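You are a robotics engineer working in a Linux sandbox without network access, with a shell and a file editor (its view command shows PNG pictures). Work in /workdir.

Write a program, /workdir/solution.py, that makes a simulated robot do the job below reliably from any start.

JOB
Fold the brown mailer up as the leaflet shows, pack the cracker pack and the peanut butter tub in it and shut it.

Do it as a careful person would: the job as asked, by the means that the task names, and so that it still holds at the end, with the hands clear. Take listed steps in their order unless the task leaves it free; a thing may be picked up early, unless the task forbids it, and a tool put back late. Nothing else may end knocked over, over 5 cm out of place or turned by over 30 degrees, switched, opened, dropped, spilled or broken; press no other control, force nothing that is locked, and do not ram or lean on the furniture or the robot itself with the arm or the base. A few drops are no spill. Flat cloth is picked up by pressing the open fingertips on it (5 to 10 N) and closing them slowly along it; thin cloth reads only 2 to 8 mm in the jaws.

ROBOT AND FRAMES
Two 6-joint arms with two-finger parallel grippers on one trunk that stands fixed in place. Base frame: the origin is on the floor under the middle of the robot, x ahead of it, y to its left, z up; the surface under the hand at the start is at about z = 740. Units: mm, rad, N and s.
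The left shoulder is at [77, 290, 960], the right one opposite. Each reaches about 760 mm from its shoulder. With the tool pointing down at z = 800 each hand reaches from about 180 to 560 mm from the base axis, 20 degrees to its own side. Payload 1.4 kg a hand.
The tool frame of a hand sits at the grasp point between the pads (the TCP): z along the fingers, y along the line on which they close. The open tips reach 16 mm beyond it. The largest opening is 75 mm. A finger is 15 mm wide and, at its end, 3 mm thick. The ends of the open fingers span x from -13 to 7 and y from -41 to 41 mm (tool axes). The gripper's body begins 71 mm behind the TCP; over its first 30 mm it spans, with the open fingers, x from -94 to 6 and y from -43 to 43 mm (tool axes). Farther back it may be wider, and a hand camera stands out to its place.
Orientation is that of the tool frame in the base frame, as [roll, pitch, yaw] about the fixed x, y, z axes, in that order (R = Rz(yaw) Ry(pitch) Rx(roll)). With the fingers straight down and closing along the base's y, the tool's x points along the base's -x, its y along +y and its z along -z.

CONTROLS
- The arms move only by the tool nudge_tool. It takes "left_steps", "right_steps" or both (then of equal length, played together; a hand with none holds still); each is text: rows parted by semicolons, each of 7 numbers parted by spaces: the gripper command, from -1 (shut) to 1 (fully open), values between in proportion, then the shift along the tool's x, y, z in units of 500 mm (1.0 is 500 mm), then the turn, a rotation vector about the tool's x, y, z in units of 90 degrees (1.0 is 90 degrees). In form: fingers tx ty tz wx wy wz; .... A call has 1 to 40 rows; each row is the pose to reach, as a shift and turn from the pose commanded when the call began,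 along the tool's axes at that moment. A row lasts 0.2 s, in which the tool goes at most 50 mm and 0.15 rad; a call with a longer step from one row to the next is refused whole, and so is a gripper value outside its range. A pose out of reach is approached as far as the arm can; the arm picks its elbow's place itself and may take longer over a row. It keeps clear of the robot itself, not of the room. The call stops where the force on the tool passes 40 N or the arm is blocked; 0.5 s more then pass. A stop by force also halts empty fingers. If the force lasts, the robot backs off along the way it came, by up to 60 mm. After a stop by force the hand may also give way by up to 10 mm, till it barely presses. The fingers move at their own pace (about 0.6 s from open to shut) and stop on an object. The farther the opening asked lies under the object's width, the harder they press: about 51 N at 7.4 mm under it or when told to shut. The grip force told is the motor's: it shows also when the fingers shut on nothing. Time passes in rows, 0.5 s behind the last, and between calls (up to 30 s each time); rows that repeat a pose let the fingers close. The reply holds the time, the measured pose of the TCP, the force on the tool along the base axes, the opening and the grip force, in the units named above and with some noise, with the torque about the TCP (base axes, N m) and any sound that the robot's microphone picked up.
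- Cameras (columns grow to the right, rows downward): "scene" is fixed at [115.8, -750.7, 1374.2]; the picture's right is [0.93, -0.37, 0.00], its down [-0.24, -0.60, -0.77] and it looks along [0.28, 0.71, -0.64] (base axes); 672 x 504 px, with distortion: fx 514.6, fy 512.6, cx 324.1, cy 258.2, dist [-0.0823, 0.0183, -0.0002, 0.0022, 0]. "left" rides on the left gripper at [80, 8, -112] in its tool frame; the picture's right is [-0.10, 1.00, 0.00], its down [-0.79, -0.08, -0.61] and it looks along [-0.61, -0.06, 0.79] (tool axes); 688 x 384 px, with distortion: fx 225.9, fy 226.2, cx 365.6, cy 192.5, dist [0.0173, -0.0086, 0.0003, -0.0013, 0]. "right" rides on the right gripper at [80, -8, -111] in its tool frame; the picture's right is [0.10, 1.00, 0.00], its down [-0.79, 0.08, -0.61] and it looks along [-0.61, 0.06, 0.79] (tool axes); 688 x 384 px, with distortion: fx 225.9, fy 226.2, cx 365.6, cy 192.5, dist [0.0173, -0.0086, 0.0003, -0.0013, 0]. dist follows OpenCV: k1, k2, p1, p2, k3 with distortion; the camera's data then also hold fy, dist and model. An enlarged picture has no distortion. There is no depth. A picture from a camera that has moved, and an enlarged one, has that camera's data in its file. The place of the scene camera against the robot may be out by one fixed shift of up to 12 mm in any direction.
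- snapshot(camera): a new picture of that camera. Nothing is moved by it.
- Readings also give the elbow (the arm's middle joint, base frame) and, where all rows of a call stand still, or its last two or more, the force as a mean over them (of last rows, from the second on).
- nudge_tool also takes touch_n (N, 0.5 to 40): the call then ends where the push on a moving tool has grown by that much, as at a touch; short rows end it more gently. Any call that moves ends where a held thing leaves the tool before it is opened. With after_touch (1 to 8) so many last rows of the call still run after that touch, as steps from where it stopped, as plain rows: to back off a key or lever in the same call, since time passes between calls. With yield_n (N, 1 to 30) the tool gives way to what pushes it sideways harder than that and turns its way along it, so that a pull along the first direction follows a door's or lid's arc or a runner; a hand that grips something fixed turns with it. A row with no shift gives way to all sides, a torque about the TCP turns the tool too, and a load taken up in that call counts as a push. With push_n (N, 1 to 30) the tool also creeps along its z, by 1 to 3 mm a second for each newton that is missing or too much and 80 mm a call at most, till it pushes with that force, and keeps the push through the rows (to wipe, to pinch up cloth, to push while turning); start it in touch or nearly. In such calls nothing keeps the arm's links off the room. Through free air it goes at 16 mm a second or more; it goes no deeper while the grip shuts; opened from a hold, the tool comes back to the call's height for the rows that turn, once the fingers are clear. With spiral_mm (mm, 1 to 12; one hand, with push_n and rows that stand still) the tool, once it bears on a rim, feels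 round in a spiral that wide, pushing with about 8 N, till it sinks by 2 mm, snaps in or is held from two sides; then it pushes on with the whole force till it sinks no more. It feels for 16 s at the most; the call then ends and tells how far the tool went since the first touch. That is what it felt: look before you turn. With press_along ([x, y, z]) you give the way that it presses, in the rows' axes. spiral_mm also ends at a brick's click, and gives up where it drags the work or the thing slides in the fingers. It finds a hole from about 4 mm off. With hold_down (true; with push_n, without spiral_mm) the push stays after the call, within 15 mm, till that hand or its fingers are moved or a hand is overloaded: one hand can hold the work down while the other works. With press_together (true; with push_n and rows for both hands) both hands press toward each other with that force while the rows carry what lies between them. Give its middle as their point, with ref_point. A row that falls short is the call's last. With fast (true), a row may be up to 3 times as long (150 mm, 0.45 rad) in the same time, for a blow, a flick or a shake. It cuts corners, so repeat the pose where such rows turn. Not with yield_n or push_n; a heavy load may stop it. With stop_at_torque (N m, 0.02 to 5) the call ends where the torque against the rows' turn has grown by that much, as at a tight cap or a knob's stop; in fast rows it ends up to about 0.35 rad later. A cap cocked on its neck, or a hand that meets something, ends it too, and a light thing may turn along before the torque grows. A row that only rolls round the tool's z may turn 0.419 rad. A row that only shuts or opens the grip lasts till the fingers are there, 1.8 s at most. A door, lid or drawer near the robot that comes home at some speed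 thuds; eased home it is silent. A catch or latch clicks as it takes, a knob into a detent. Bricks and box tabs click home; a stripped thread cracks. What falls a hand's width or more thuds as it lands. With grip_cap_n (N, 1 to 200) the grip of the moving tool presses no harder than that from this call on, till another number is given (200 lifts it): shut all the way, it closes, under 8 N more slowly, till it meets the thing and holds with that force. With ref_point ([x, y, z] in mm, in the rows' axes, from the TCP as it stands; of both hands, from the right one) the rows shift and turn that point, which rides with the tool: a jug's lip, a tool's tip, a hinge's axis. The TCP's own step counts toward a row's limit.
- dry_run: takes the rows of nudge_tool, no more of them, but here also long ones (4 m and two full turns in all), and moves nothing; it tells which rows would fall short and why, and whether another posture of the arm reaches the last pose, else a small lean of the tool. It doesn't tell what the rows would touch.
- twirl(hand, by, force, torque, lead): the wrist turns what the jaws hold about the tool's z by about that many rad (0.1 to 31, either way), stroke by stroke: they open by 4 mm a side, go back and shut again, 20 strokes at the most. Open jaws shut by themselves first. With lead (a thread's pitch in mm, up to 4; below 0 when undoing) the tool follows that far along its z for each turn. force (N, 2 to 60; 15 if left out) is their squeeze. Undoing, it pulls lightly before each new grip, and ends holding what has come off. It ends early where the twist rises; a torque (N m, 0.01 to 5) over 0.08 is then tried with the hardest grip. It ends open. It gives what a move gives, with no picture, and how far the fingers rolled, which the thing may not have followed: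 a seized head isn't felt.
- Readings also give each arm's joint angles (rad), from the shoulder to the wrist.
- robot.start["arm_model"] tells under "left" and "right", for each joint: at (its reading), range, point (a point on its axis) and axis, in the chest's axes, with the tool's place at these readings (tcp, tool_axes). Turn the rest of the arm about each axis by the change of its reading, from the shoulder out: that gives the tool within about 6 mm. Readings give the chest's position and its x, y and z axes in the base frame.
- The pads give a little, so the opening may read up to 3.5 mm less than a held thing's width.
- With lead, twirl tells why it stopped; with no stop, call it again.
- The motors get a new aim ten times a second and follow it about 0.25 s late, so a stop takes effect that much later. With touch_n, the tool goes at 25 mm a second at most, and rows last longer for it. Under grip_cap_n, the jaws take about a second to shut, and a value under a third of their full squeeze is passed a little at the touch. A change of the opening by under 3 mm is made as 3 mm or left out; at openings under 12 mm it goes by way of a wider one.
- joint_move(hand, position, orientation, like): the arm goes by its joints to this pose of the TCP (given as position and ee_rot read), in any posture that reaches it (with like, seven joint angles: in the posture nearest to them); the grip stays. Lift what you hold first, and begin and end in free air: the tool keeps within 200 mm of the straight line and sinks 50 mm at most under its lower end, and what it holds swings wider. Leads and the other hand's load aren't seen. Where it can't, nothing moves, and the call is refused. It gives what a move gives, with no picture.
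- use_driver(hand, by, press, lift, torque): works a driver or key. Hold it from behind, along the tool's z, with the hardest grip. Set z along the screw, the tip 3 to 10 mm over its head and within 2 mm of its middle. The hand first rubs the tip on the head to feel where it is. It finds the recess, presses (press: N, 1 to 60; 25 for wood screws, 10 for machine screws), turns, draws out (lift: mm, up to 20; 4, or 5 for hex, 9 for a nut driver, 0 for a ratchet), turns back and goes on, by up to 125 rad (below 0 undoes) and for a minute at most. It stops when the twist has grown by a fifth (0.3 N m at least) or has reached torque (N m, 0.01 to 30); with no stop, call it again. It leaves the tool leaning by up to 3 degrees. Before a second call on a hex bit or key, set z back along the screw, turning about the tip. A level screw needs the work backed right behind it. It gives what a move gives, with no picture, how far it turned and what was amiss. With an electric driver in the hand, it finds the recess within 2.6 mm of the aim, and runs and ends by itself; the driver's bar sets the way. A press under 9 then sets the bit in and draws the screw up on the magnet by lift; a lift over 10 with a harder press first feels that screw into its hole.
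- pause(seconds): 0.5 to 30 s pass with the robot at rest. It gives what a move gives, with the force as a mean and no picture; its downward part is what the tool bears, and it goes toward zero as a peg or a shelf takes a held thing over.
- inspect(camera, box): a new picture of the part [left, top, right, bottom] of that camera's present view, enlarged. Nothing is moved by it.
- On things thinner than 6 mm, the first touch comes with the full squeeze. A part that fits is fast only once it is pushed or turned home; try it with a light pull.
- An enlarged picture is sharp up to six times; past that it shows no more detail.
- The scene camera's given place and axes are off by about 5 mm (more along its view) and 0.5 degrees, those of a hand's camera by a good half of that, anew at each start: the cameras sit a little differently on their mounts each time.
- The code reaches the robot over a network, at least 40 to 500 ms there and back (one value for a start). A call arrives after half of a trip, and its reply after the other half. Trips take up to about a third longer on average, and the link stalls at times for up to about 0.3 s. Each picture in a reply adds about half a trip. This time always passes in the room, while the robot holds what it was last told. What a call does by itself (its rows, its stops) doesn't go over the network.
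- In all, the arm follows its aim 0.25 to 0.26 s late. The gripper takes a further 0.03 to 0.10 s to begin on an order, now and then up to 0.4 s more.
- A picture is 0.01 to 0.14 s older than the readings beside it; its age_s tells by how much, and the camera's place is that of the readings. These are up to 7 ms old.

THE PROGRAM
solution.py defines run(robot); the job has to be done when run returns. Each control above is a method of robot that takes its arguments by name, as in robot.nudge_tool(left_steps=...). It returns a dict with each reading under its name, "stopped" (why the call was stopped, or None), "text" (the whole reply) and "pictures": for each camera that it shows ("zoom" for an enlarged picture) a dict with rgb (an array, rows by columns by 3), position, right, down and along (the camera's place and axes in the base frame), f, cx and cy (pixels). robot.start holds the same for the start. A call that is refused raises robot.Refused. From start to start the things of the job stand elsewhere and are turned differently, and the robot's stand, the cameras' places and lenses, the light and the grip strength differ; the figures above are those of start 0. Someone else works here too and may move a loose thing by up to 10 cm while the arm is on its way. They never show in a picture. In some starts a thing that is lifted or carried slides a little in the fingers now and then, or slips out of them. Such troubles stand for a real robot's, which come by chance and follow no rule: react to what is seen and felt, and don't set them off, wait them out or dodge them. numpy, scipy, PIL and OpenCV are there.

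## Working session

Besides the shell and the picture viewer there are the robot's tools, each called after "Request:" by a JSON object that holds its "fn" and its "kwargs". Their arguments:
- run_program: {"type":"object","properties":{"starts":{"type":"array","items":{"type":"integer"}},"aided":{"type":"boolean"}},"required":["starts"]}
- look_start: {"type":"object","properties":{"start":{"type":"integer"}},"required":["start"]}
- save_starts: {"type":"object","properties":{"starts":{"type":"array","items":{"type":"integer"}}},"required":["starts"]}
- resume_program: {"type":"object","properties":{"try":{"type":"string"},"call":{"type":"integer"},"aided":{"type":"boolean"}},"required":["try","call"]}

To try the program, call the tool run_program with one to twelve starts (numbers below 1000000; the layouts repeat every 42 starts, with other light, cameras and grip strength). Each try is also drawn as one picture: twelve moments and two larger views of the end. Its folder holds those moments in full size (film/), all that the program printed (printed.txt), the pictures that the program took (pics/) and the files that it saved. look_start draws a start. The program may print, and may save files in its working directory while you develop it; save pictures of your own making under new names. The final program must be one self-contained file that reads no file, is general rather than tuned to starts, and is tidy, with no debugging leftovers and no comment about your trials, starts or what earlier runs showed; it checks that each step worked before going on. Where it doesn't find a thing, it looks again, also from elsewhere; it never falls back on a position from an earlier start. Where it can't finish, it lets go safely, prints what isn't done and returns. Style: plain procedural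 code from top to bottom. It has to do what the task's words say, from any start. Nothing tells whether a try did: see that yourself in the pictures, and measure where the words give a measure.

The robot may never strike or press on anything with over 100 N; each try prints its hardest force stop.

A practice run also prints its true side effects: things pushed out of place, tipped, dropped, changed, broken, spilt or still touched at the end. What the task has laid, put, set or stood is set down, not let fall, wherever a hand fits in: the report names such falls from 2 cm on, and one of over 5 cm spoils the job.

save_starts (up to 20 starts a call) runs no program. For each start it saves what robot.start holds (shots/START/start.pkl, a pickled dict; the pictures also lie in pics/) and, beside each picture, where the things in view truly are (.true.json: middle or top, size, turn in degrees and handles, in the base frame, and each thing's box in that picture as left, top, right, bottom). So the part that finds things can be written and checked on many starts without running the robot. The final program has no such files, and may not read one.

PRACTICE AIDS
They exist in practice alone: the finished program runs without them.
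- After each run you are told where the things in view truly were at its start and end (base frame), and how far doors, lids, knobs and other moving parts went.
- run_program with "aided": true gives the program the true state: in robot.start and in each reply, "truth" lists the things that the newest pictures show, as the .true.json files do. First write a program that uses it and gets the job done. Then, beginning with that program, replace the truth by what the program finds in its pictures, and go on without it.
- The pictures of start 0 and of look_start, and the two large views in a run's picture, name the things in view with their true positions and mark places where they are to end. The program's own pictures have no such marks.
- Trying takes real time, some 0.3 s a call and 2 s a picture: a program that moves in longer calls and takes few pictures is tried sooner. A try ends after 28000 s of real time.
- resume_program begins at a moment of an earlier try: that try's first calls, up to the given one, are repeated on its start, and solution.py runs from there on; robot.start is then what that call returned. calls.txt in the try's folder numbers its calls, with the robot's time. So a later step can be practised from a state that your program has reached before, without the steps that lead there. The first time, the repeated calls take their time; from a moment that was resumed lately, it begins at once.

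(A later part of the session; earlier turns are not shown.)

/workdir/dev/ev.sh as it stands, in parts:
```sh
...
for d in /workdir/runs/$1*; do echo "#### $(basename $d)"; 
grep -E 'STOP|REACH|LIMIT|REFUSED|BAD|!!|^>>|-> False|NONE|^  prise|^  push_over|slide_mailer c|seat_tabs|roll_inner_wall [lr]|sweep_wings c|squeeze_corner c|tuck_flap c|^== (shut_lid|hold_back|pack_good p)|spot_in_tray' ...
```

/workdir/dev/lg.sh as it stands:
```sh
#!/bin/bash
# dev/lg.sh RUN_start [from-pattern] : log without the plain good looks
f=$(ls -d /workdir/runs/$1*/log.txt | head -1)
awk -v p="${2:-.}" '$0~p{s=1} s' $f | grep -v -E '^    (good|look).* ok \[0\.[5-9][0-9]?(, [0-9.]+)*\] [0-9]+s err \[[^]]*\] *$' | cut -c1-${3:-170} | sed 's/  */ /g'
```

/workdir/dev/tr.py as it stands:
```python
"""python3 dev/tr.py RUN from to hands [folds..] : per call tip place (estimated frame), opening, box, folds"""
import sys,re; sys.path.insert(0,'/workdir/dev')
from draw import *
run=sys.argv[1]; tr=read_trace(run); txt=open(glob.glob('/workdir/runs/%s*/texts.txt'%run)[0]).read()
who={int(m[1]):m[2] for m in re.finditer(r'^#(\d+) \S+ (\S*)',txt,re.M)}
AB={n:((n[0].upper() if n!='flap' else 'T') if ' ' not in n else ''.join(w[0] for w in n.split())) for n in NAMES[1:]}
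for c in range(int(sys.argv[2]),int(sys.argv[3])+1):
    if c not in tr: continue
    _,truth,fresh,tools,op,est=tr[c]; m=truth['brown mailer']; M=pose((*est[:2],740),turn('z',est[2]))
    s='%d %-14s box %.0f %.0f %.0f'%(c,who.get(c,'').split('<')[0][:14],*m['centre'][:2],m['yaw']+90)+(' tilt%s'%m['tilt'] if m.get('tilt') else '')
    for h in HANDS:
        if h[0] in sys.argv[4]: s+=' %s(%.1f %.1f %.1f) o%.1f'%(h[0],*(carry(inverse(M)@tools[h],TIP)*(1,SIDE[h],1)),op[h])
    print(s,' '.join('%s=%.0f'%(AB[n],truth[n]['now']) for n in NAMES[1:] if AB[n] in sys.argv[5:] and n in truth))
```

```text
truly, at the end (base frame, mm): brown mailer right wall top middle [352.0, -103.0, 811.0], turned to 89.6 degrees (shut 90.0, open 0.0); brown mailer left wall top middle [369.0, 107.0, 811.0], turned to 89.2 degrees (shut 90.0, open 0.0); brown mailer right outer wall middle [351.0, -106.0, 776.0], turned to 89.6 degrees (shut 90.0, open 0.0); brown mailer left outer wall middle [369.0, 110.0, 776.0], turned to 89.6 degrees (shut 90.0, open 0.0); brown mailer right inner wall middle [352.0, -99.0, 777.0], turned to 89.8 degrees (shut 90.0, open 0.0); brown mailer left lid wing middle [368.0, 99.0, 782.0], turned to 89.2 degrees (shut 90.0, open 0.0); brown mailer left inner wall middle [368.0, 103.0, 777.0], turned to 90.2 degrees (shut 90.0, open 0.0); orange t-shirt middle [315.0, -628.0, 768.0], its own corners (two of the hem, then the upper outer ends) [[317.0, -584.0, 742.0], [305.0, -654.0, 741.0], [381.0, -605.0, 751.0], [345.0, -554.0, 741.0]], the middle of its top edge [349.0, -572.0, 754.0], 19% lying open; brown mailer lid middle [360.0, 2.0, 808.0], turned to 91.0 degrees (shut 90.0, open 0.0); brown mailer front wall middle [293.0, 8.0, 776.0], turned to 89.3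 degrees (shut 90.0, open 0.0); brown mailer tuck flap middle [296.0, 7.0, 775.0], turned to 88.7 degrees (shut 90.0, open 0.0); brown mailer back wall middle [426.0, -3.0, 776.0], turned to 91.1 degrees (shut 90.0, open 0.0)
truly, parts that move: brown mailer left inner wall turns from 90 (shut) to 0 (open) degrees: 0 at the start, -0.1 to 110.8 on the way, 90.2 at the end; brown mailer left wall top turns from 90 (shut) to 0 (open) degrees: 0 at the start, 0 to 98.4 on the way, 89.2 at the end; brown mailer left outer wall turns from 90 (shut) to 0 (open) degrees: 0 at the start, 0 to 90.4 on the way, 89.6 at the end; brown mailer left front ear turns from 90 (shut) to 0 (open) degrees: -0 at the start, -41.9 to 171.3 on the way, 89.6 at the end; brown mailer right inner wall turns from 90 (shut) to 0 (open) degrees: 0 at the start, -0.1 to 110.4 on the way, 89.8 at the end; brown mailer left back ear turns from 90 (shut) to 0 (open) degrees: 0 at the start, 0 to 137 on the way, 89.6 at the end; brown mailer right wall top turns from 90 (shut) to 0 (open) degrees: 0 at the start, 0 to 98.6 on the way, 89.6 at the end; brown mailer right outer wall turns from 90 (shut) to 0 (open) degrees: 0 at the start, 0 to 90.4 on the way, 89.6 at the end
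The mailer is folded, packed and shut.

start 58: the program ran to its end; ended at 902 s after 423 calls; force stops 0; side effects: none; picture: runs/093_start58/film.png
truly, at the start (base frame, mm): brown mailer middle [317.0, -63.0, 741.0], turned -121.0 degrees; cracker pack middle [428.0, -468.0, 749.0], turned 176.0 degrees; brown mailer inside top [321.0, -65.0, 743.0], turned -121.0 degrees; peanut butter tub middle [460.0, 274.0, 752.0], turned -111.0 degrees; brown mailer right back ear middle [333.0, -230.0, 741.0], turned to 0.0 degrees (shut 90.0, open 0.0); brown mailer right wall top middle [223.0, -217.0, 741.0], turned to 0.0 degrees (shut 90.0, open 0.0); brown mailer right outer wall middle [243.0, -185.0, 741.0], turned to 0.0 degrees (shut 90.0, open 0.0); brown mailer right inner wall middle [204.0, -249.0, 741.0], turned to 0.0 degrees (shut 90.0, open 0.0); brown mailer right lid wing middle [426.0, -272.0, 741.0], turned to 0.0 degrees (shut 90.0, open 0.0); brown mailer back wall middle [404.0, -115.0, 741.0], turned to -0.0 degrees (shut 90.0, open 0.0); brown mailer right front ear middle [162.0, -126.0, 741.0], turned to -0.0 degrees (shut 90.0, open 0.0); brown mailer lid middle [489.0, -167.0, 741.0], turned to 0.0 degrees (shut 90.0, open 0.0); brown mailer front wall middle [231.0, -10.0, 741.0], turned to 0.0 degrees (shut 90.0, open 0.0); brown mailer tuck flap middle [571.0, -216.0, 741.0], turned to -0.0 degrees (shut 90.0, open 0.0); brown mailer left inner wall middle [431.0, 124.0, 741.0], turned to 0.0 degrees (shut 90.0, open 0.0); brown mailer left back ear middle [473.0, 1.0, 741.0], turned to 0.0 degrees (shut 90.0, open 0.0)
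truly, at the end (base frame, mm): brown mailer middle [385.0, -14.0, 741.0], turned -95.0 degrees; brown mailer right wall top middle [376.0, -119.0, 811.0], turned to 87.1 degrees (shut 90.0, open 0.0); brown mailer right outer wall middle [376.0, -122.0, 776.0], turned to 89.6 degrees (shut 90.0, open 0.0); brown mailer right inner wall middle [376.0, -115.0, 777.0], turned to 92.3 degrees (shut 90.0, open 0.0); brown mailer left wall top middle [393.0, 91.0, 811.0], turned to 86.0 degrees (shut 90.0, open 0.0); brown mailer left outer wall middle [394.0, 94.0, 776.0], turned to 89.6 degrees (shut 90.0, open 0.0); brown mailer left inner wall middle [393.0, 87.0, 777.0], turned to 93.4 degrees (shut 90.0, open 0.0); brown mailer left lid wing middle [393.0, 82.0, 782.0], turned to 89.9 degrees (shut 90.0, open 0.0); brown mailer lid middle [385.0, -14.0, 808.0], turned to 90.9 degrees (shut 90.0, open 0.0); brown mailer front wall middle [318.0, -9.0, 776.0], turned to 89.2 degrees (shut 90.0, open 0.0); brown mailer tuck flap middle [321.0, -9.0, 775.0], turned to 88.7 degrees (shut 90.0, open 0.0); brown mailer back wall middle [450.0, -20.0, 776.0], turned to 91.1 degrees (shut 90.0, open 0.0)
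truly, parts that move: brown mailer right back ear turns from 90 (shut) to 0 (open) degrees: 0 at the start, -0.1 to 137.4 on the way, 89.6 at the end; brown mailer right wall top turns from 90 (shut) to 0 (open) degrees: 0 at the start, 0 to 98.4 on the way, 87.1 at the end; brown mailer right outer wall turns from 90 (shut) to 0 (open) degrees: 0 at the start, 0 to 90.4 on the way, 89.6 at the end; brown mailer right inner wall turns from 90 (shut) to 0 (open) degrees: 0 at the start, -0.1 to 109.8 on the way, 92.3 at the end; brown mailer right lid wing turns from 90 (shut) to 0 (open) degrees: 0 at the start, 0 to 163.4 on the way, 92.5 at the end; brown mailer back wall turns from 90 (shut) to 0 (open) degrees: -0 at the start, -0.1 to 91.1 on the way, 91.1 at the end; brown mailer right front ear turns from 90 (shut) to 0 (open) degrees: -0 at the start, -41.7 to 162.3 on the way, 89.6 at the end; brown mailer lid turns from 90 (shut) to 0 (open) degrees: 0 at the start, -31.3 to 90.9 on the way, 90.9 at the end
The mailer is folded, packed and shut.

start 61: the program ran to its end; ended at 919 s after 419 calls; force stops 1, the hardest at 40 N; side effects: none; picture: runs/093_start61/film.png
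truly, at the start (base frame, mm): brown mailer middle [282.0, 46.0, 741.0], turned -85.0 degrees; cracker pack middle [388.0, -326.0, 749.0], turned 55.0 degrees; brown mailer inside top [286.0, 46.0, 743.0], turned -85.0 degrees; peanut butter tub middle [380.0, 394.0, 752.0], turned -118.0 degrees; brown mailer right outer wall middle [295.0, -97.0, 741.0], turned to 0.0 degrees (shut 90.0, open 0.0); brown mailer right wall top middle [298.0, -134.0, 741.0], turned to 0.0 degrees (shut 90.0, open 0.0); brown mailer right inner wall middle [301.0, -172.0, 741.0], turned to 0.0 degrees (shut 90.0, open 0.0); brown mailer right back ear middle [393.0, -80.0, 741.0], turned to 0.0 degrees (shut 90.0, open 0.0); brown mailer right front ear middle [195.0, -98.0, 741.0], turned to -0.0 degrees (shut 90.0, open 0.0); brown mailer back wall middle [382.0, 55.0, 741.0], turned to -0.0 degrees (shut 90.0, open 0.0); brown mailer right lid wing middle [493.0, -59.0, 741.0], turned to 0.0 degrees (shut 90.0, open 0.0); brown mailer front wall middle [181.0, 37.0, 741.0], turned to 0.0 degrees (shut 90.0, open 0.0); brown mailer lid middle [481.0, 64.0, 741.0], turned to 0.0 degrees (shut 90.0, open 0.0); brown mailer left inner wall middle [262.0, 263.0, 741.0], turned to 0.0 degrees (shut 90.0, open 0.0); brown mailer left outer wall middle [269.0, 188.0, 741.0], turned to 0.0 degrees (shut 90.0, open 0.0); brown mailer left back ear middle [369.0, 189.0, 741.0], turned to 0.0 degrees (shut 90.0, open 0.0)
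truly, at the end (base frame, mm): brown mailer left wall top middle [382.0, 119.0, 811.0], turned to 84.3 degrees (shut 90.0, open 0.0); brown mailer left outer wall middle [382.0, 122.0, 776.0], turned to 89.6 degrees (shut 90.0, open 0.0); brown mailer left inner wall middle [382.0, 115.0, 777.0], turned to 95.0 degrees (shut 90.0, open 0.0); brown mailer left lid wing middle [382.0, 111.0, 782.0], turned to 90.1 degrees (shut 90.0, open 0.0); brown mailer right wall top middle [375.0, -91.0, 811.0], turned to 85.5 degrees (shut 90.0, open 0.0); brown mailer right outer wall middle [374.0, -95.0, 776.0], turned to 89.6 degrees (shut 90.0, open 0.0); brown mailer right inner wall middle [375.0, -87.0, 777.0], turned to 93.9 degrees (shut 90.0, open 0.0); brown mailer lid middle [378.0, 14.0, 808.0], turned to 90.9 degrees (shut 90.0, open 0.0); brown mailer front wall middle [311.0, 16.0, 776.0], turned to 89.2 degrees (shut 90.0, open 0.0); brown mailer tuck flap middle [314.0, 16.0, 775.0], turned to 88.7 degrees (shut 90.0, open 0.0); brown mailer back wall middle [444.0, 12.0, 776.0], turned to 91.1 degrees (shut 90.0, open 0.0); orange t-shirt middle [315.0, -678.0, 768.0], its own corners (two of the hem, then the upper outer ends) [[317.0, -634.0, 742.0], [305.0, -704.0, 741.0], [381.0, -655.0, 751.0], [345.0, -604.0, 741.0]], the middle of its top edge [349.0, -622.0, 754.0], 19% lying open
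truly, parts that move: brown mailer right outer wall turns from 90 (shut) to 0 (open) degrees: 0 at the start, 0 to 90.4 on the way, 89.6 at the end; brown mailer right wall top turns from 90 (shut) to 0 (open) degrees: 0 at the start, 0 to 98.8 on the way, 85.5 at the end; brown mailer right inner wall turns from 90 (shut) to 0 (open) degrees: 0 at the start, -0.2 to 111.5 on the way, 93.9 at the end; brown mailer right back ear turns from 90 (shut) to 0 (open) degrees: 0 at the start, 0 to 130.9 on the way, 89.6 at the end; brown mailer right front ear turns from 90 (shut) to 0 (open) degrees: -0 at the start, -41.8 to 165.5 on the way, 89.6 at the end; brown mailer back wall turns from 90 (shut) to 0 (open) degrees: -0 at the start, -0.1 to 91.1 on the way, 91.1 at the end; brown mailer right lid wing turns from 90 (shut) to 0 (open) degrees: 0 at the start, -0.8 to 153.9 on the way, 89.2 at the end; brown mailer front wall turns from 90 (shut) to 0 (open) degrees: 0 at the start, 0 to 149.9 on the way, 89.2 at the end
The mailer is folded, packed and shut.

start 85: the program ran to its end; ended at 962 s after 430 calls; force stops 0; side effects: none; picture: runs/093_start85/film.png
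truly, at the start (base frame, mm): brown mailer middle [350.0, 84.0, 741.0], turned -88.0 degrees; cracker pack middle [416.0, -354.0, 749.0], turned 106.0 degrees; brown mailer inside top [354.0, 84.0, 743.0], turned -88.0 degrees; peanut butter tub middle [471.0, 325.0, 752.0], turned -73.0 degrees; brown mailer left outer wall middle [345.0, 227.0, 741.0], turned to 0.0 degrees (shut 90.0, open 0.0); brown mailer left wall top middle [343.0, 265.0, 741.0], turned to 0.0 degrees (shut 90.0, open 0.0); brown mailer left back ear middle [444.0, 222.0, 741.0], turned to 0.0 degrees (shut 90.0, open 0.0); brown mailer back wall middle [451.0, 88.0, 741.0], turned to -0.0 degrees (shut 90.0, open 0.0); brown mailer left front ear middle [245.0, 215.0, 741.0], turned to -0.0 degrees (shut 90.0, open 0.0); brown mailer front wall middle [249.0, 80.0, 741.0], turned to 0.0 degrees (shut 90.0, open 0.0); brown mailer left inner wall middle [342.0, 302.0, 741.0], turned to 0.0 degrees (shut 90.0, open 0.0); brown mailer left lid wing middle [547.0, 214.0, 741.0], turned to 0.0 degrees (shut 90.0, open 0.0); brown mailer lid middle [550.0, 91.0, 741.0], turned to 0.0 degrees (shut 90.0, open 0.0); brown mailer right outer wall middle [355.0, -59.0, 741.0], turned to 0.0 degrees (shut 90.0, open 0.0); brown mailer right back ear middle [454.0, -47.0, 741.0], turned to 0.0 degrees (shut 90.0, open 0.0); brown mailer right front ear middle [255.0, -54.0, 741.0], turned to -0.0 degrees (shut 90.0, open 0.0)
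truly, at the end (base frame, mm): brown mailer middle [374.0, -5.0, 741.0], turned -88.0 degrees; brown mailer right wall top middle [378.0, -110.0, 811.0], turned to 85.9 degrees (shut 90.0, open 0.0); brown mailer right outer wall middle [378.0, -114.0, 776.0], turned to 89.6 degrees (shut 90.0, open 0.0); brown mailer left wall top middle [371.0, 100.0, 811.0], turned to 88.4 degrees (shut 90.0, open 0.0); brown mailer right inner wall middle [378.0, -107.0, 777.0], turned to 93.5 degrees (shut 90.0, open 0.0); brown mailer left outer wall middle [371.0, 103.0, 776.0], turned to 89.6 degrees (shut 90.0, open 0.0); brown mailer left inner wall middle [371.0, 96.0, 777.0], turned to 91.0 degrees (shut 90.0, open 0.0); brown mailer left lid wing middle [371.0, 92.0, 782.0], turned to 89.2 degrees (shut 90.0, open 0.0); brown mailer lid middle [375.0, -5.0, 808.0], turned to 90.9 degrees (shut 90.0, open 0.0); brown mailer front wall middle [307.0, -7.0, 776.0], turned to 89.2 degrees (shut 90.0, open 0.0); brown mailer tuck flap middle [310.0, -7.0, 775.0], turned to 88.7 degrees (shut 90.0, open 0.0); brown mailer back wall middle [440.0, -3.0, 776.0], turned to 91.1 degrees (shut 90.0, open 0.0); orange t-shirt middle [365.0, -728.0, 768.0], its own corners (two of the hem, then the upper outer ends) [[367.0, -684.0, 742.0], [355.0, -754.0, 741.0], [431.0, -705.0, 751.0], [395.0, -654.0, 741.0]], the middle of its top edge [399.0, -672.0, 754.0], 19% lying open
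truly, parts that move: brown mailer left outer wall turns from 90 (shut) to 0 (open) degrees: 0 at the start, 0 to 90.4 on the way, 89.6 at the end; brown mailer left wall top turns from 90 (shut) to 0 (open) degrees: 0 at the start, 0 to 98.4 on the way, 88.4 at the end; brown mailer left back ear turns from 90 (shut) to 0 (open) degrees: 0 at the start, 0 to 150.6 on the way, 89.6 at the end; brown mailer back wall turns from 90 (shut) to 0 (open) degrees: -0 at the start, -0.1 to 91.1 on the way, 91.1 at the end; brown mailer left front ear turns from 90 (shut) to 0 (open) degrees: -0 at the start, -41.5 to 167.4 on the way, 89.6 at the end; brown mailer front wall turns from 90 (shut) to 0 (open) degrees: 0 at the start, 0 to 148.8 on the way, 89.2 at the end; brown mailer left inner wall turns from 90 (shut) to 0 (open) degrees: 0 at the start, -0.1 to 110.1 on the way, 91 at the end; brown mailer left lid wing turns from 90 (shut) to 0 (open) degrees: 0 at the start, 0 to 150.7 on the way, 89.2 at the end
The mailer is folded, packed and shut.

start 88: the program ran to its end; ended at 748 s after 366 calls; force stops 0; side effects: none; picture: runs/093_start88/film.png
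truly, at the start (base frame, mm): brown mailer middle [376.0, 96.0, 741.0], turned -98.0 degrees; cracker pack middle [528.0, -313.0, 749.0], turned 111.0 degrees; brown mailer inside top [380.0, 96.0, 743.0], turned -98.0 degrees; peanut butter tub middle [520.0, 369.0, 752.0], turned -90.0 degrees; brown mailer front wall middle [276.0, 110.0, 741.0], turned to 0.0 degrees (shut 90.0, open 0.0); brown mailer left front ear middle [295.0, 244.0, 741.0], turned to -0.0 degrees (shut 90.0, open 0.0); brown mailer left outer wall middle [395.0, 238.0, 741.0], turned to 0.0 degrees (shut 90.0, open 0.0); brown mailer left wall top middle [401.0, 275.0, 741.0], turned to 0.0 degrees (shut 90.0, open 0.0); brown mailer right front ear middle [258.0, -24.0, 741.0], turned to -0.0 degrees (shut 90.0, open 0.0); brown mailer left inner wall middle [406.0, 312.0, 741.0], turned to 0.0 degrees (shut 90.0, open 0.0); brown mailer back wall middle [476.0, 82.0, 741.0], turned to -0.0 degrees (shut 90.0, open 0.0); brown mailer left back ear middle [493.0, 216.0, 741.0], turned to 0.0 degrees (shut 90.0, open 0.0); brown mailer right outer wall middle [356.0, -46.0, 741.0], turned to 0.0 degrees (shut 90.0, open 0.0); brown mailer right wall top middle [351.0, -83.0, 741.0], turned to 0.0 degrees (shut 90.0, open 0.0); orange t-shirt middle [415.0, -678.0, 768.0], its own corners (two of the hem, then the upper outer ends) [[417.0, -634.0, 742.0], [405.0, -704.0, 741.0], [481.0, -655.0, 751.0], [445.0, -604.0, 741.0]], the middle of its top edge [449.0, -622.0, 754.0], 19% lying open; brown mailer right back ear middle [456.0, -51.0, 741.0], turned to 0.0 degrees (shut 90.0, open 0.0)
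truly, at the end (base frame, mm): brown mailer left wall top middle [390.0, 121.0, 810.0], turned to 92.0 degrees (shut 90.0, open 0.0); brown mailer right wall top middle [382.0, -90.0, 811.0], turned to 87.9 degrees (shut 90.0, open 0.0); brown mailer left outer wall middle [390.0, 124.0, 776.0], turned to 89.6 degrees (shut 90.0, open 0.0); brown mailer left lid wing middle [390.0, 113.0, 782.0], turned to 89.2 degrees (shut 90.0, open 0.0); brown mailer left inner wall middle [390.0, 117.0, 776.0], turned to 87.4 degrees (shut 90.0, open 0.0); brown mailer right outer wall middle [381.0, -93.0, 776.0], turned to 89.6 degrees (shut 90.0, open 0.0); brown mailer right inner wall middle [382.0, -86.0, 777.0], turned to 91.5 degrees (shut 90.0, open 0.0); brown mailer lid middle [386.0, 16.0, 808.0], turned to 90.9 degrees (shut 90.0, open 0.0); brown mailer front wall middle [319.0, 18.0, 776.0], turned to 89.2 degrees (shut 90.0, open 0.0); brown mailer tuck flap middle [322.0, 18.0, 775.0], turned to 88.7 degrees (shut 90.0, open 0.0); brown mailer back wall middle [452.0, 13.0, 776.0], turned to 91.1 degrees (shut 90.0, open 0.0); orange t-shirt middle [415.0, -678.0, 768.0], its own corners (two of the hem, then the upper outer ends) [[417.0, -634.0, 742.0], [405.0, -704.0, 741.0], [481.0, -655.0, 751.0], [445.0, -604.0, 741.0]], the middle of its top edge [449.0, -622.0, 754.0], 19% lying open
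truly, parts that move: brown mailer front wall turns from 90 (shut) to 0 (open) degrees: 0 at the start, 0 to 148.8 on the way, 89.2 at the end; brown mailer left front ear turns from 90 (shut) to 0 (open) degrees: -0 at the start, -41.5 to 164.3 on the way, 89.6 at the end; brown mailer left outer wall turns from 90 (shut) to 0 (open) degrees: 0 at the start, 0 to 90.4 on the way, 89.6 at the end; brown mailer left wall top turns from 90 (shut) to 0 (open) degrees: 0 at the start, 0 to 98.3 on the way, 92 at the end; brown mailer right front ear turns from 90 (shut) to 0 (open) degrees: -0 at the start, -41.5 to 167.1 on the way, 89.6 at the end; brown mailer left inner wall turns from 90 (shut) to 0 (open) degrees: 0 at the start, -0.1 to 99.6 on the way, 87.4 at the end; brown mailer back wall turns from 90 (shut) to 0 (open) degrees: -0 at the start, -0.1 to 91.1 on the way, 91.1 at the end; brown mailer left back ear turns from 90 (shut) to 0 (open) degrees: 0 at the start, 0 to 170.3 on the way, 89.6 at the end
The mailer is folded, packed and shut.

start 95: the program ran to its end; ended at 775 s after 357 calls; force stops 0; side effects: none; picture: runs/093_start95/film.png
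truly, at the start (base frame, mm): brown mailer middle [426.0, 3.0, 741.0], turned -57.0 degrees; cracker pack middle [443.0, -452.0, 749.0], turned -103.0 degrees; brown mailer inside top [429.0, 6.0, 743.0], turned -57.0 degrees; peanut butter tub middle [451.0, 248.0, 752.0], turned -118.0 degrees; brown mailer left outer wall middle [348.0, 124.0, 741.0], turned to 0.0 degrees (shut 90.0, open 0.0); brown mailer left wall top middle [328.0, 155.0, 741.0], turned to 0.0 degrees (shut 90.0, open 0.0); brown mailer left front ear middle [269.0, 63.0, 741.0], turned to -0.0 degrees (shut 90.0, open 0.0); brown mailer front wall middle [341.0, -51.0, 741.0], turned to 0.0 degrees (shut 90.0, open 0.0); brown mailer left inner wall middle [308.0, 187.0, 741.0], turned to 0.0 degrees (shut 90.0, open 0.0); brown mailer right front ear middle [415.0, -164.0, 741.0], turned to -0.0 degrees (shut 90.0, open 0.0); brown mailer left back ear middle [436.0, 171.0, 741.0], turned to 0.0 degrees (shut 90.0, open 0.0); brown mailer back wall middle [511.0, 58.0, 741.0], turned to -0.0 degrees (shut 90.0, open 0.0); brown mailer right outer wall middle [503.0, -117.0, 741.0], turned to 0.0 degrees (shut 90.0, open 0.0); brown mailer right wall top middle [524.0, -149.0, 741.0], turned to 0.0 degrees (shut 90.0, open 0.0); brown mailer left lid wing middle [528.0, 216.0, 741.0], turned to 0.0 degrees (shut 90.0, open 0.0); brown mailer right inner wall middle [544.0, -180.0, 741.0], turned to 0.0 degrees (shut 90.0, open 0.0)
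truly, at the end (base frame, mm): brown mailer left wall top middle [403.0, 107.0, 811.0], turned to 88.0 degrees (shut 90.0, open 0.0); brown mailer right wall top middle [388.0, -103.0, 811.0], turned to 86.4 degrees (shut 90.0, open 0.0); brown mailer left outer wall middle [403.0, 110.0, 776.0], turned to 89.6 degrees (shut 90.0, open 0.0); brown mailer right outer wall middle [388.0, -106.0, 776.0], turned to 89.6 degrees (shut 90.0, open 0.0); brown mailer left lid wing middle [403.0, 99.0, 782.0], turned to 89.2 degrees (shut 90.0, open 0.0); brown mailer left inner wall middle [403.0, 103.0, 777.0], turned to 91.4 degrees (shut 90.0, open 0.0); brown mailer right inner wall middle [388.0, -99.0, 777.0], turned to 93.0 degrees (shut 90.0, open 0.0); brown mailer front wall middle [329.0, 7.0, 776.0], turned to 89.2 degrees (shut 90.0, open 0.0); brown mailer lid middle [396.0, 2.0, 808.0], turned to 90.9 degrees (shut 90.0, open 0.0); brown mailer tuck flap middle [332.0, 7.0, 775.0], turned to 88.7 degrees (shut 90.0, open 0.0); brown mailer back wall middle [461.0, -3.0, 776.0], turned to 91.1 degrees (shut 90.0, open 0.0)
truly, parts that move: brown mailer left outer wall turns from 90 (shut) to 0 (open) degrees: 0 at the start, 0 to 90.4 on the way, 89.6 at the end; brown mailer left wall top turns from 90 (shut) to 0 (open) degrees: 0 at the start, -0.1 to 98.3 on the way, 88 at the end; brown mailer left front ear turns from 90 (shut) to 0 (open) degrees: -0 at the start, -41.6 to 160.4 on the way, 89.6 at the end; brown mailer front wall turns from 90 (shut) to 0 (open) degrees: 0 at the start, 0 to 151.3 on the way, 89.2 at the end; brown mailer left inner wall turns from 90 (shut) to 0 (open) degrees: 0 at the start, -0.1 to 100.9 on the way, 91.4 at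 the end; brown mailer right front ear turns from 90 (shut) to 0 (open) degrees: -0 at the start, -41.6 to 164.1 on the way, 89.6 at the end; brown mailer left back ear turns from 90 (shut) to 0 (open) degrees: 0 at the start, 0 to 162.9 on the way, 89.6 at the end; brown mailer back wall turns from 90 (shut) to 0 (open) degrees: -0 at the start, -0.1 to 91.1 on the way, 91.1 at the end
The mailer is folded, packed and shut.

start 96: the program ran to its end; ended at 803 s after 369 calls; force stops 0; side effects: none; picture: runs/093_start96/film.png
truly, at the start (base frame, mm): brown mailer middle [365.0, -39.0, 741.0], turned -123.0 degrees; cracker pack middle [425.0, -411.0, 749.0], turned 67.0 degrees; brown mailer inside top [369.0, -41.0, 743.0], turned -123.0 degrees; peanut butter tub middle [357.0, 249.0, 752.0], turned -66.0 degrees; brown mailer right back ear middle [375.0, -206.0, 741.0], turned to 0.0 degrees (shut 90.0, open 0.0); brown mailer right wall top middle [266.0, -190.0, 741.0], turned to 0.0 degrees (shut 90.0, open 0.0); brown mailer right outer wall middle [287.0, -159.0, 741.0], turned to 0.0 degrees (shut 90.0, open 0.0); brown mailer right inner wall middle [246.0, -221.0, 741.0], turned to 0.0 degrees (shut 90.0, open 0.0); brown mailer right lid wing middle [467.0, -252.0, 741.0], turned to 0.0 degrees (shut 90.0, open 0.0); brown mailer right front ear middle [208.0, -97.0, 741.0], turned to -0.0 degrees (shut 90.0, open 0.0); brown mailer front wall middle [281.0, 16.0, 741.0], turned to 0.0 degrees (shut 90.0, open 0.0); brown mailer back wall middle [450.0, -94.0, 741.0], turned to -0.0 degrees (shut 90.0, open 0.0); brown mailer left front ear middle [356.0, 129.0, 741.0], turned to -0.0 degrees (shut 90.0, open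 0.0); brown mailer lid middle [533.0, -149.0, 741.0], turned to 0.0 degrees (shut 90.0, open 0.0); brown mailer left outer wall middle [444.0, 81.0, 741.0], turned to 0.0 degrees (shut 90.0, open 0.0); brown mailer left wall top middle [464.0, 113.0, 741.0], turned to 0.0 degrees (shut 90.0, open 0.0)
truly, at the end (base frame, mm): brown mailer middle [373.0, -2.0, 741.0], turned -94.0 degrees; brown mailer left wall top middle [380.0, 103.0, 811.0], turned to 89.4 degrees (shut 90.0, open 0.0); brown mailer right wall top middle [365.0, -107.0, 811.0], turned to 90.1 degrees (shut 90.0, open 0.0); brown mailer left outer wall middle [381.0, 107.0, 776.0], turned to 89.6 degrees (shut 90.0, open 0.0); brown mailer left lid wing middle [380.0, 96.0, 782.0], turned to 89.2 degrees (shut 90.0, open 0.0); brown mailer left inner wall middle [380.0, 100.0, 777.0], turned to 90.0 degrees (shut 90.0, open 0.0); brown mailer right outer wall middle [365.0, -110.0, 776.0], turned to 89.6 degrees (shut 90.0, open 0.0); brown mailer right inner wall middle [365.0, -103.0, 776.0], turned to 89.3 degrees (shut 90.0, open 0.0); brown mailer lid middle [373.0, -2.0, 808.0], turned to 90.9 degrees (shut 90.0, open 0.0); brown mailer front wall middle [306.0, 3.0, 776.0], turned to 89.2 degrees (shut 90.0, open 0.0); brown mailer tuck flap middle [309.0, 3.0, 775.0], turned to 88.7 degrees (shut 90.0, open 0.0); brown mailer back wall middle [438.0, -6.0, 776.0], turned to 91.1 degrees (shut 90.0, open 0.0)
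truly, parts that move: brown mailer right back ear turns from 90 (shut) to 0 (open) degrees: 0 at the start, -0.1 to 158.3 on the way, 89.6 at the end; brown mailer right wall top turns from 90 (shut) to 0 (open) degrees: 0 at the start, 0 to 98.4 on the way, 90.1 at the end; brown mailer right outer wall turns from 90 (shut) to 0 (open) degrees: 0 at the start, -0.1 to 90.4 on the way, 89.6 at the end; brown mailer right inner wall turns from 90 (shut) to 0 (open) degrees: 0 at the start, -0.1 to 110.7 on the way, 89.3 at the end; brown mailer right lid wing turns from 90 (shut) to 0 (open) degrees: 0 at the start, 0 to 161.5 on the way, 89.2 at the end; brown mailer right front ear turns from 90 (shut) to 0 (open) degrees: -0 at the start, -54.7 to 163.9 on the way, 89.6 at the end; brown mailer front wall turns from 90 (shut) to 0 (open) degrees: 0 at the start, 0 to 155.2 on the way, 89.2 at the end; brown mailer back wall turns from 90 (shut) to 0 (open) degrees: -0 at the start, -0.1 to 91.1 on the way, 91.1 at the end
The mailer is folded, packed and shut.
```

```bash
cd /workdir; for d in runs/093*; do echo "## $(basename $d) $(grep -c '^  prise' $d/log.txt) prises, $(grep -c '^  push_over' $d/log.txt) pushes, $(grep -c '^  sweep_w' $d/log.txt) sweeps, $(grep -c '^  squeeze_c' $d/log.txt) corners, $(grep -c '^  pick_up' $d/log.txt) picks, $(grep -c '^  slide' $d/log.txt) slides, $(grep -c '^  pinch' $d/log.txt) pinches, $(grep -c '^  take_back' $d/log.txt) takes, $(grep -c '^  hold_front' $d/log.txt) fears"; grep -E 'STOP|REACH|LIMIT|REFUSED|BAD|-> False|NONE' $d/log.txt | grep -v 'held thing' | sed -E 's/  */ /g; s/hand out of reach, approached as far as the arm can//' | cut -c1-130; done
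```

```text
## 093_start42 4 prises, 3 pushes, 2 sweeps, 1 corners, 3 picks, 2 slides, 2 pinches, 4 takes, 2 fears
 LIMIT 384 left [-0.13, 0.76, 1.34, 1.49, 0.43, -2.07] sweep_wings 1610
## 093_start44 4 prises, 3 pushes, 2 sweeps, 1 corners, 4 picks, 2 slides, 2 pinches, 4 takes, 2 fears
 REACH 47 survey<square_blank left : row 9 (row 9: the arm would meet the other arm; short by 3.0 mm and 0.035 rad)
## 093_start51 4 prises, 3 pushes, 1 sweeps, 1 corners, 3 picks, 1 slides, 3 pinches, 4 takes, 2 fears
## 093_start52 4 prises, 3 pushes, 1 sweeps, 1 corners, 4 picks, 2 slides, 2 pinches, 4 takes, 2 fears
 STOP 72 prise<prise_up in row 4 (left hand): the force on the tool passed its limit at 40 N (th
 LIMIT 396 left [-0.12, 0.74, 1.37, 1.44, 0.42, -2.05] sweep_wings 1610
## 093_start55 4 prises, 3 pushes, 2 sweeps, 2 corners, 3 picks, 1 slides, 3 pinches, 2 takes, 2 fears
 REACH 397 tuck_flap<shut_lid right : row 5 (row 5: the arm would meet the robot's body; short by 3.0 mm and 0.017 rad)
 LIMIT 397 right [0.95, 1.93, 1.7, -2.33, 1.95, -1.78] tuck_flap 1659
 REACH 401 lift_off<shut_lid right : row 1 (row 1: the arm would meet the robot's body; short by 3.0 mm and 0.017 rad)
## 093_start57 4 prises, 3 pushes, 1 sweeps, 1 corners, 3 picks, 2 slides, 2 pinches, 4 takes, 2 fears
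 REACH 237 seat_tabs<roll_side right : row 6 (row 6: the arm would meet the robot's body; short by 6.0 mm and 0.017 rad)
 STOP 239 let_go<leave_side_wall in row 1 (right hand): the force on the tool passed its limit at 40 N (t
 LIMIT 377 left [-0.13, 0.69, 1.45, 1.41, 0.42, -2.06] sweep_wings 1610
## 093_start58 4 prises, 3 pushes, 2 sweeps, 1 corners, 3 picks, 2 slides, 2 pinches, 4 takes, 2 fears
## 093_start61 4 prises, 3 pushes, 1 sweeps, 1 corners, 3 picks, 1 slides, 3 pinches, 4 takes, 2 fears
 REACH 34 survey<square_blank left : row 9 (row 9: the arm would meet the other arm; short by 11.0 mm and 0.122 rad)
 REACH 34 survey<square_blank right : row 9 (row 9: the arm would meet the other arm; short by 5.0 mm and 0.07 rad)
 STOP 144 set_grip<prise in row 1 (right hand): the force on the tool passed its limit at 40 N (t
 REACH 343 pinch<keep_tray right : row 5 (row 5: the arm would meet the robot's body; short by 12.0 mm and 0.0 rad)
 REACH 344 settle<pinch right : row 1 (row 1: the arm would meet the robot's body; short by 8.0 mm and 0.0 rad)
 REACH 345 settle<pinch right : row 1 (row 1: the arm would meet the robot's body; short by 9.0 mm and 0.0 rad)
## 093_start85 4 prises, 3 pushes, 1 sweeps, 1 corners, 4 picks, 2 slides, 3 pinches, 4 takes, 2 fears
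## 093_start88 4 prises, 3 pushes, 1 sweeps, 1 corners, 3 picks, 1 slides, 2 pinches, 2 takes, 2 fears
## 093_start95 4 prises, 3 pushes, 1 sweeps, 1 corners, 3 picks, 1 slides, 2 pinches, 2 takes, 2 fears
## 093_start96 4 prises, 3 pushes, 1 sweeps, 1 corners, 3 picks, 2 slides, 2 pinches, 2 takes, 2 fears
 LIMIT 340 left [-0.13, 0.67, 1.48, 1.39, 0.42, -2.04] sweep_wings 1610
```

```bash
cd /workdir; dev/lg.sh 093_start55 '== tuck_wings' 200; echo; dev/lg.sh 093_start57 '== fold_front_ear right' 170 | head -32; echo; dev/lg.sh 093_start61 '== pack_good peanut' 170 | head -30
```

```text
== tuck_wings t=755 c370 box [384 7 0] F=90 B=90 L=-6 T=56 lfe=90 lbe=90 lo=90 lt=87 li=92 lw=96 rfe=90 rbe=90 ro=90 rt=84 ri=95 rw=86
 keep_tray c370 box [384 7 0] 
 STOP 374 squeeze_corner<shut_lid in row 22 (right hand): the held thing left the tool; the commanded pose
 squeeze_corner c375 box [384 7 1] L=7 T=115
 look c378 l ok [0.85] 1s err [-2.1 -2.8 -0.8] L=11(7) T=115(115)
 tuck_flap c379 box [372 4 -5] F=88 L=68 T=102 rw=89
 look c381 l ok [0.8] 1s err [ 0.2 -4.2 0.9] L=72(68) T=102(102) lw=100(96)
 look c388 lr ok [0.8] 1s err [-2.7 -3.4 -0.4] L=71(67) T=98(103) lw=101(96)!!
 keep_tray c388 box [372 9 -6] 
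 squeeze_corner c394 box [403 31 2] L=90 T=89
 look c396 l ok [0.0, 0.52, 0.52] 3s err [-1.9 -2.7 -1.6] L=19(90)!! T=143(89)!! lw=101(96)
 REACH 397 tuck_flap<shut_lid right hand out of reach, approached as far as the arm can: row 5 (row 5: the arm would meet the robot's body; short by 3.0 mm and 0.017 rad)
 LIMIT 397 right [0.95, 1.93, 1.7, -2.33, 1.95, -1.78] tuck_flap 1659
 tuck_flap c397 box [403 31 2] 
 look c399 l ok [0.72] 1s err [-2.5 -3.9 -1.3] L=92(91) T=84(89)!! lw=101(96)
 REACH 401 lift_off<shut_lid right hand out of reach, approached as far as the arm can: row 1 (row 1: the arm would meet the robot's body; short by 3.0 mm and 0.017 rad)
 look c405 lr ok [0.72] 1s err [-2.6 -4.9 -1.3] L=94(91) T=82(89)!! lw=101(96)!!
== shut_lid t=819 c405 box [403 31 2] F=90 B=91 L=91 T=89 lfe=90 lbe=90 lo=90 lt=87 li=92 lw=96 rfe=90 rbe=90 ro=90 rt=84 ri=95 rw=89
>> The mailer is folded, packed and shut.

== fold_front_ear right t=408 c198 box [373 5 2] F=90 B=39 lfe=89 lbe=90 rfe=91 rbe=89
 take_back_ears lr -> True c203 box [373 4 2] rbe=90
 turn_back_wall lr c204 box [373 5 0] B=62
 leave_back_ears l c207 box [373 5 0] 
 look c209 l ok [0.73] 0s err [10.3 -0.2 -0.4] B=62(62)
 take_back_ears l -> True c212 box [373 5 0] 
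 leave_back_ears r c215 box [373 5 0] 
 turn_back_wall l c217 box [374 5 0] B=87
 look c219 r ok [0.7] 1s err [10.2 -0.4 -0.1] B=87(87)
== hold_back_wall t=445 c219 box [374 5 0] F=90 B=87 lfe=89 lbe=89 rfe=91 rbe=89
 raise_side right c224 box [374 5 0] ro=90 rt=13 ri=10
 break_top_crease right c228 box [368 10 -3] lbe=93 rbe=91 rt=55
 look c229 r ok [0.75] 1s err [ 7.9 -2.8 -0.6] ro=52(89)!! ri=6(11)
 STOP 231 roll_inner_wall<roll_side in row 37 (right hand): the held thing left the tool; the commanded pose
 STOP 232 roll_inner_wall<roll_side in row 1 (right hand): the held thing left the tool; the commanded pose 
 roll_inner_wall right c232 box [369 10 -3] rbe=90 rt=77 ri=93
 REACH 237 seat_tabs<roll_side right hand out of reach, approached as far as the arm can: row 6 (row 6: the arm would meet the robot's body; short by 6.0 mm and 0.017 ra
 SOUND 237 heard: click, click
 seat_tabs right -> True c237 box [369 12 -3] rt=80 ri=100
 STOP 239 let_go<leave_side_wall in row 1 (right hand): the force on the tool passed its limit at 40 N (t
 leave_side_wall right c241 box [370 11 -3] 
== roll_side right t=504 c241 box [370 11 -3] F=90 B=88 lfe=89 lbe=93 rfe=90 rbe=90 ro=90 rt=80 ri=99
 look c244 r ok [0.72] 1s err [10.1 -1.9 0.1] lbe=89(93)
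 hold_side_wall right c248 box [370 12 -3] 
 leave_back_ears l c251 box [370 12 -3] 
== change_holder t=523 c254 box [370 12 -3] F=90 B=88 lfe=89 lbe=92 rfe=90 rbe=90 ro=90 rt=81 ri=99
 raise_side left c259 box [370 12 -3] lo=90 lt=11 li=8
 break_top_crease left c262 box [369 12 -3] lfe=91 lbe=91 lo=50 lt=54
 STOP 265 roll_inner_wall<roll_side in row 37 (left hand): the held thing left the tool; the commanded pose 
 roll_inner_wall left c266 box [370 11 -3] lo=89 lt=77 li=93
 SOUND 274 heard: click, click
 seat_tabs left -> True c274 box [370 10 -3] lt=80 li=100

== pack_good peanut butter tub t=737 c338 box [378 14 -6] F=89 B=89 lfe=90 lbe=90 lo=90 lt=84 li=95 rfe=90 rbe=90 ro=90 rt=86 ri=93
 look c341 lr ok [0.79] 1s err [-9.8 2.1 0.9] L=1(-0)
== measure_lid t=740 c341 box [378 14 -6] F=89 B=89 lfe=90 lbe=90 lo=90 lt=84 li=95 rfe=90 rbe=90 ro=90 rt=86 ri=93
 REACH 343 pinch<keep_tray right hand out of reach, approached as far as the arm can: row 5 (row 5: the arm would meet the robot's body; short by 12.0 mm and 0.0 rad)
 REACH 344 settle<pinch right hand out of reach, approached as far as the arm can: row 1 (row 1: the arm would meet the robot's body; short by 8.0 mm and 0.0 rad)
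 REACH 345 settle<pinch right hand out of reach, approached as far as the arm can: row 1 (row 1: the arm would meet the robot's body; short by 9.0 mm and 0.0 rad)
 pinch -> True c347 box [379 21 -6] 
 keep_tray c355 box [378 8 0] 
 pinch -> True c361 box [378 10 -1] 
 look c372 lr ok [0.8] 2s err [-9.4 2. 1.4] T=-3(-0) lw=62(63) rw=61(62)
== bend_wings t=808 c372 box [381 10 -1] F=89 B=89 lfe=90 lbe=90 lo=90 lt=84 li=95 lw=63 rfe=90 rbe=90 ro=90 rt=86 ri=94 rw=62
 keep_tray c372 box [381 10 -1] 
 pinch -> True c381 box [382 10 -1] T=10
 look c390 lr ok [0.82] 1s err [-8.9 2. 1.6] L=6(2) T=63(64)
== bend_flap t=847 c390 box [382 10 -1] F=90 B=91 L=2 T=64 lfe=90 lbe=90 lo=90 lt=84 li=95 lw=63 rfe=90 rbe=90 ro=90 rt=86 ri=94 rw=62
 keep_tray c390 box [382 10 -1] 
 sweep_wings c395 box [384 15 -1] T=61 lw=90 rw=84
 look c398 lr ok [0.82] 2s err [-10.1 2. 1.4] L=5(1) lw=96(90)!! rw=86(84)
== tuck_wings t=869 c398 box [384 15 -1] F=90 B=91 T=61 lfe=90 lbe=90 lo=90 lt=84 li=95 lw=90 rfe=90 rbe=90 ro=90 rt=86 ri=94 rw=84
 keep_tray c398 box [384 15 -1] 
 squeeze_corner c402 box [383 15 -1] L=13 T=128
 look c404 l ok [0.86] 1s err [-9.6 3. 1.3] L=16(12) T=128(130) lw=95(90)
 tuck_flap c405 box [380 16 -2] L=65 T=104 rw=89
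 look c407 l ok [0.82] 1s err [-9.4 1.4 2. ] L=69(65) T=98(104)!! lw=96(90)!!
 look c413 lr ok [0.71] 1s err [-8.8 1.7 1.1] L=94(91) T=84(89)!! lw=96(90)!! rw=85(89)
== shut_lid t=905 c413 box [378 14 -2] F=89 B=91 L=91 T=89 lfe=90 lbe=90 lo=90 lt=84 li=95 lw=90 rfe=90 rbe=90 ro=90 rt=86 ri=94 rw=89
>> The mailer is folded, packed and shut.
```

```bash
cd /workdir; python3 dev/tr.py 093_start55 374 400 r F B L T lw rw; python3 dev/draw.py 093_start55 379,382,391,394 rt 1.3
```

```text
374 squeeze_corner box 384 7 1 r(39.9 22.5 176.9) o40.9 F=90 B=91 L=7 T=115 lw=96 rw=86
375 squeeze_corner box 384 7 1 r(39.5 21.9 176.7) o40.9 F=90 B=91 L=7 T=115 lw=96 rw=86
376 stand_back     box 384 7 1 r(39.5 21.9 176.6) o40.6 F=90 B=91 L=7 T=115 lw=96 rw=86
377 resync         box 384 7 1 r(39.5 21.9 176.6) o40.6 F=90 B=91 L=7 T=115 lw=96 rw=86
378 take_view      box 384 7 1 r(39.5 21.9 176.6) o40.6 F=90 B=91 L=7 T=115 lw=96 rw=86
379 tuck_flap      box 372 4 -5 r(-47.9 21.0 91.8) o75.1 F=88 B=91 L=68 T=102 lw=96 rw=89
380 stand_back     box 372 4 -5 r(-46.9 21.9 91.7) o75.1 F=88 B=91 L=68 T=102 lw=96 rw=89
381 take_view      box 372 4 -5 r(-46.9 21.9 91.7) o75.1 F=88 B=91 L=68 T=102 lw=96 rw=89
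382 shut_lid       box 372 8 -6 r(-38.7 14.3 87.3) o74.5 F=89 B=91 L=67 T=103 lw=96 rw=89
383 set_grip       box 372 8 -6 r(-38.7 14.2 87.4) o74.5 F=89 B=91 L=67 T=103 lw=96 rw=89
384 lift_off       box 372 9 -6 r(-37.8 15.9 162.2) o75.1 F=89 B=91 L=67 T=103 lw=96 rw=89
385 stand_back     box 372 9 -6 r(-100.1 165.5 196.2) o0.0 F=89 B=91 L=67 T=103 lw=96 rw=89
386 resync         box 372 9 -6 r(-100.0 165.8 198.3) o0.0 F=89 B=91 L=67 T=103 lw=96 rw=89
387 take_view      box 372 9 -6 r(-100.0 165.8 198.3) o0.0 F=89 B=91 L=67 T=103 lw=96 rw=89
388 take_view      box 372 9 -6 r(-100.0 165.8 198.3) o0.0 F=89 B=91 L=67 T=103 lw=96 rw=89
389 squeeze_corner box 372 9 -6 r(-37.8 44.8 109.6) o62.3 F=89 B=91 L=67 T=103 lw=96 rw=89
390 squeeze_corner box 382 30 -5 r(-34.6 19.1 83.0) o62.3 F=89 B=91 L=87 T=93 lw=96 rw=89
391 settle         box 382 30 -5 r(-34.9 19.2 80.3) o62.3 F=89 B=91 L=88 T=91 lw=96 rw=89
392 settle         box 382 30 -5 r(-35.3 18.7 78.9) o62.3 F=89 B=91 L=89 T=90 lw=96 rw=89
393 settle         box 382 30 -5 r(-35.6 18.8 77.7) o62.6 F=89 B=91 L=90 T=90 lw=96 rw=89
394 squeeze_corner box 403 31 2 r(-22.8 24.4 75.3) o42.3 F=90 B=91 L=90 T=89 lw=96 rw=89
395 stand_back     box 403 31 2 r(-22.7 24.5 75.4) o42.3 F=90 B=91 L=90 T=89 lw=96 rw=89
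396 take_view      box 403 31 2 r(-22.7 24.5 75.4) o42.3 F=90 B=91 L=90 T=89 lw=96 rw=89
397 tuck_flap      box 403 31 2 r(-59.7 47.1 57.4) o42.6 F=90 B=91 L=91 T=89 lw=96 rw=89
398 stand_back     box 403 31 2 r(-59.7 47.1 57.5) o42.6 F=90 B=91 L=91 T=89 lw=96 rw=89
399 take_view      box 403 31 2 r(-59.7 47.1 57.5) o42.6 F=90 B=91 L=91 T=89 lw=96 rw=89
400 set_grip       box 403 31 2 r(-60.3 47.2 53.6) o75.1 F=90 B=91 L=91 T=89 lw=96 rw=89
```

View /tmp/a.png

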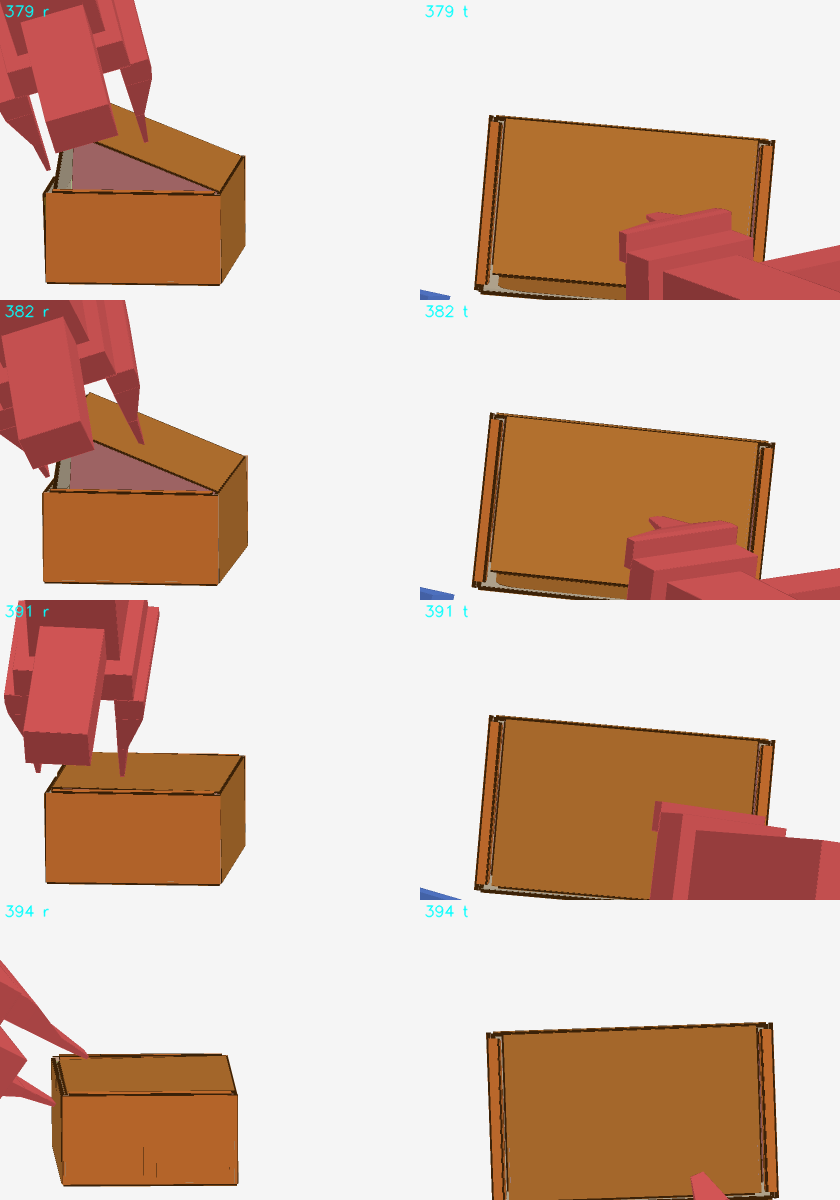

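```bash
cd /workdir; grep -A24 -E '^#(379|382) ' runs/093_start55/texts.txt | grep -E '^#|right_(pos|wrist|open|joint)|heard|stopp' | cut -c1-200; for r in 093_start42 093_start88 093_start61; do c=$(grep -E '^#[0-9]+ nudge_tool shut_lid' runs/$r/texts.txt | head -1 | tr -d '#' | cut -d' ' -f1); python3 dev/tr.py $r $((c-1)) $c r F B L T lw rw; grep -A24 -E "^#$c " runs/$r/texts.txt | grep -E 'right_wrist_f'; done; python3 -c "
import cv2,numpy as np
a=[cv2.imread('runs/093_start55/fit_%d.jpg'%c) for c in (381,387,388,396)]
cv2.imwrite('/tmp/a.png',np.vstack([np.hstack(a[:2]),np.hstack(a[2:])]))"
```

```text
#379 nudge_tool tuck_flap<shut_lid
right_position: [330.8, -24.5, 844.8]
right_wrist_force: [2.8, 2.0, -0.1]
right_wrist_torque: [0.08, -0.12, 0.02]
right_opening: 75.1
right_joint angles: [0.742, 0.19, 0.0, 2.33, -0.031, 1.255, -0.855]
#380 nudge_tool stand_back<measure
#382 nudge_tool shut_lid
right_position: [327.1, -19.4, 839.2]
right_wrist_force: [-2.6, -5.4, 21.8]
right_wrist_torque: [-0.11, 0.55, 0.1]
right_opening: 74.5
right_joint angles: [0.787, 0.19, 0.0, 2.41, -0.201, 1.34, -0.738]
#383 nudge_tool set_grip<shut_lid
409 take_view      box 387 -3 -4 r(-43.9 19.0 98.1) o74.9 F=89 B=91 L=66 T=104 lw=89 rw=90
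410 shut_lid       box 385 -5 -5 r(-56.0 25.5 62.5) o75.0 F=89 B=91 L=91 T=89 lw=89 rw=90
right_wrist_force: [1.7, 0.3, 7.8]
354 take_view      box 388 17 -2 r(-43.0 19.6 98.4) o75.0 F=89 B=91 L=65 T=104 lw=89 rw=89
355 shut_lid       box 386 16 -2 r(-56.8 25.4 62.0) o75.0 F=89 B=91 L=91 T=89 lw=89 rw=89
right_wrist_force: [1.2, 1.3, 8.3]
407 take_view      box 380 16 -2 r(-43.2 19.7 97.7) o74.8 F=89 B=91 L=65 T=104 lw=90 rw=89
408 shut_lid       box 378 14 -2 r(-56.2 26.6 61.9) o75.2 F=89 B=91 L=91 T=89 lw=90 rw=89
right_wrist_force: [1.5, 0.2, 7.2]
```

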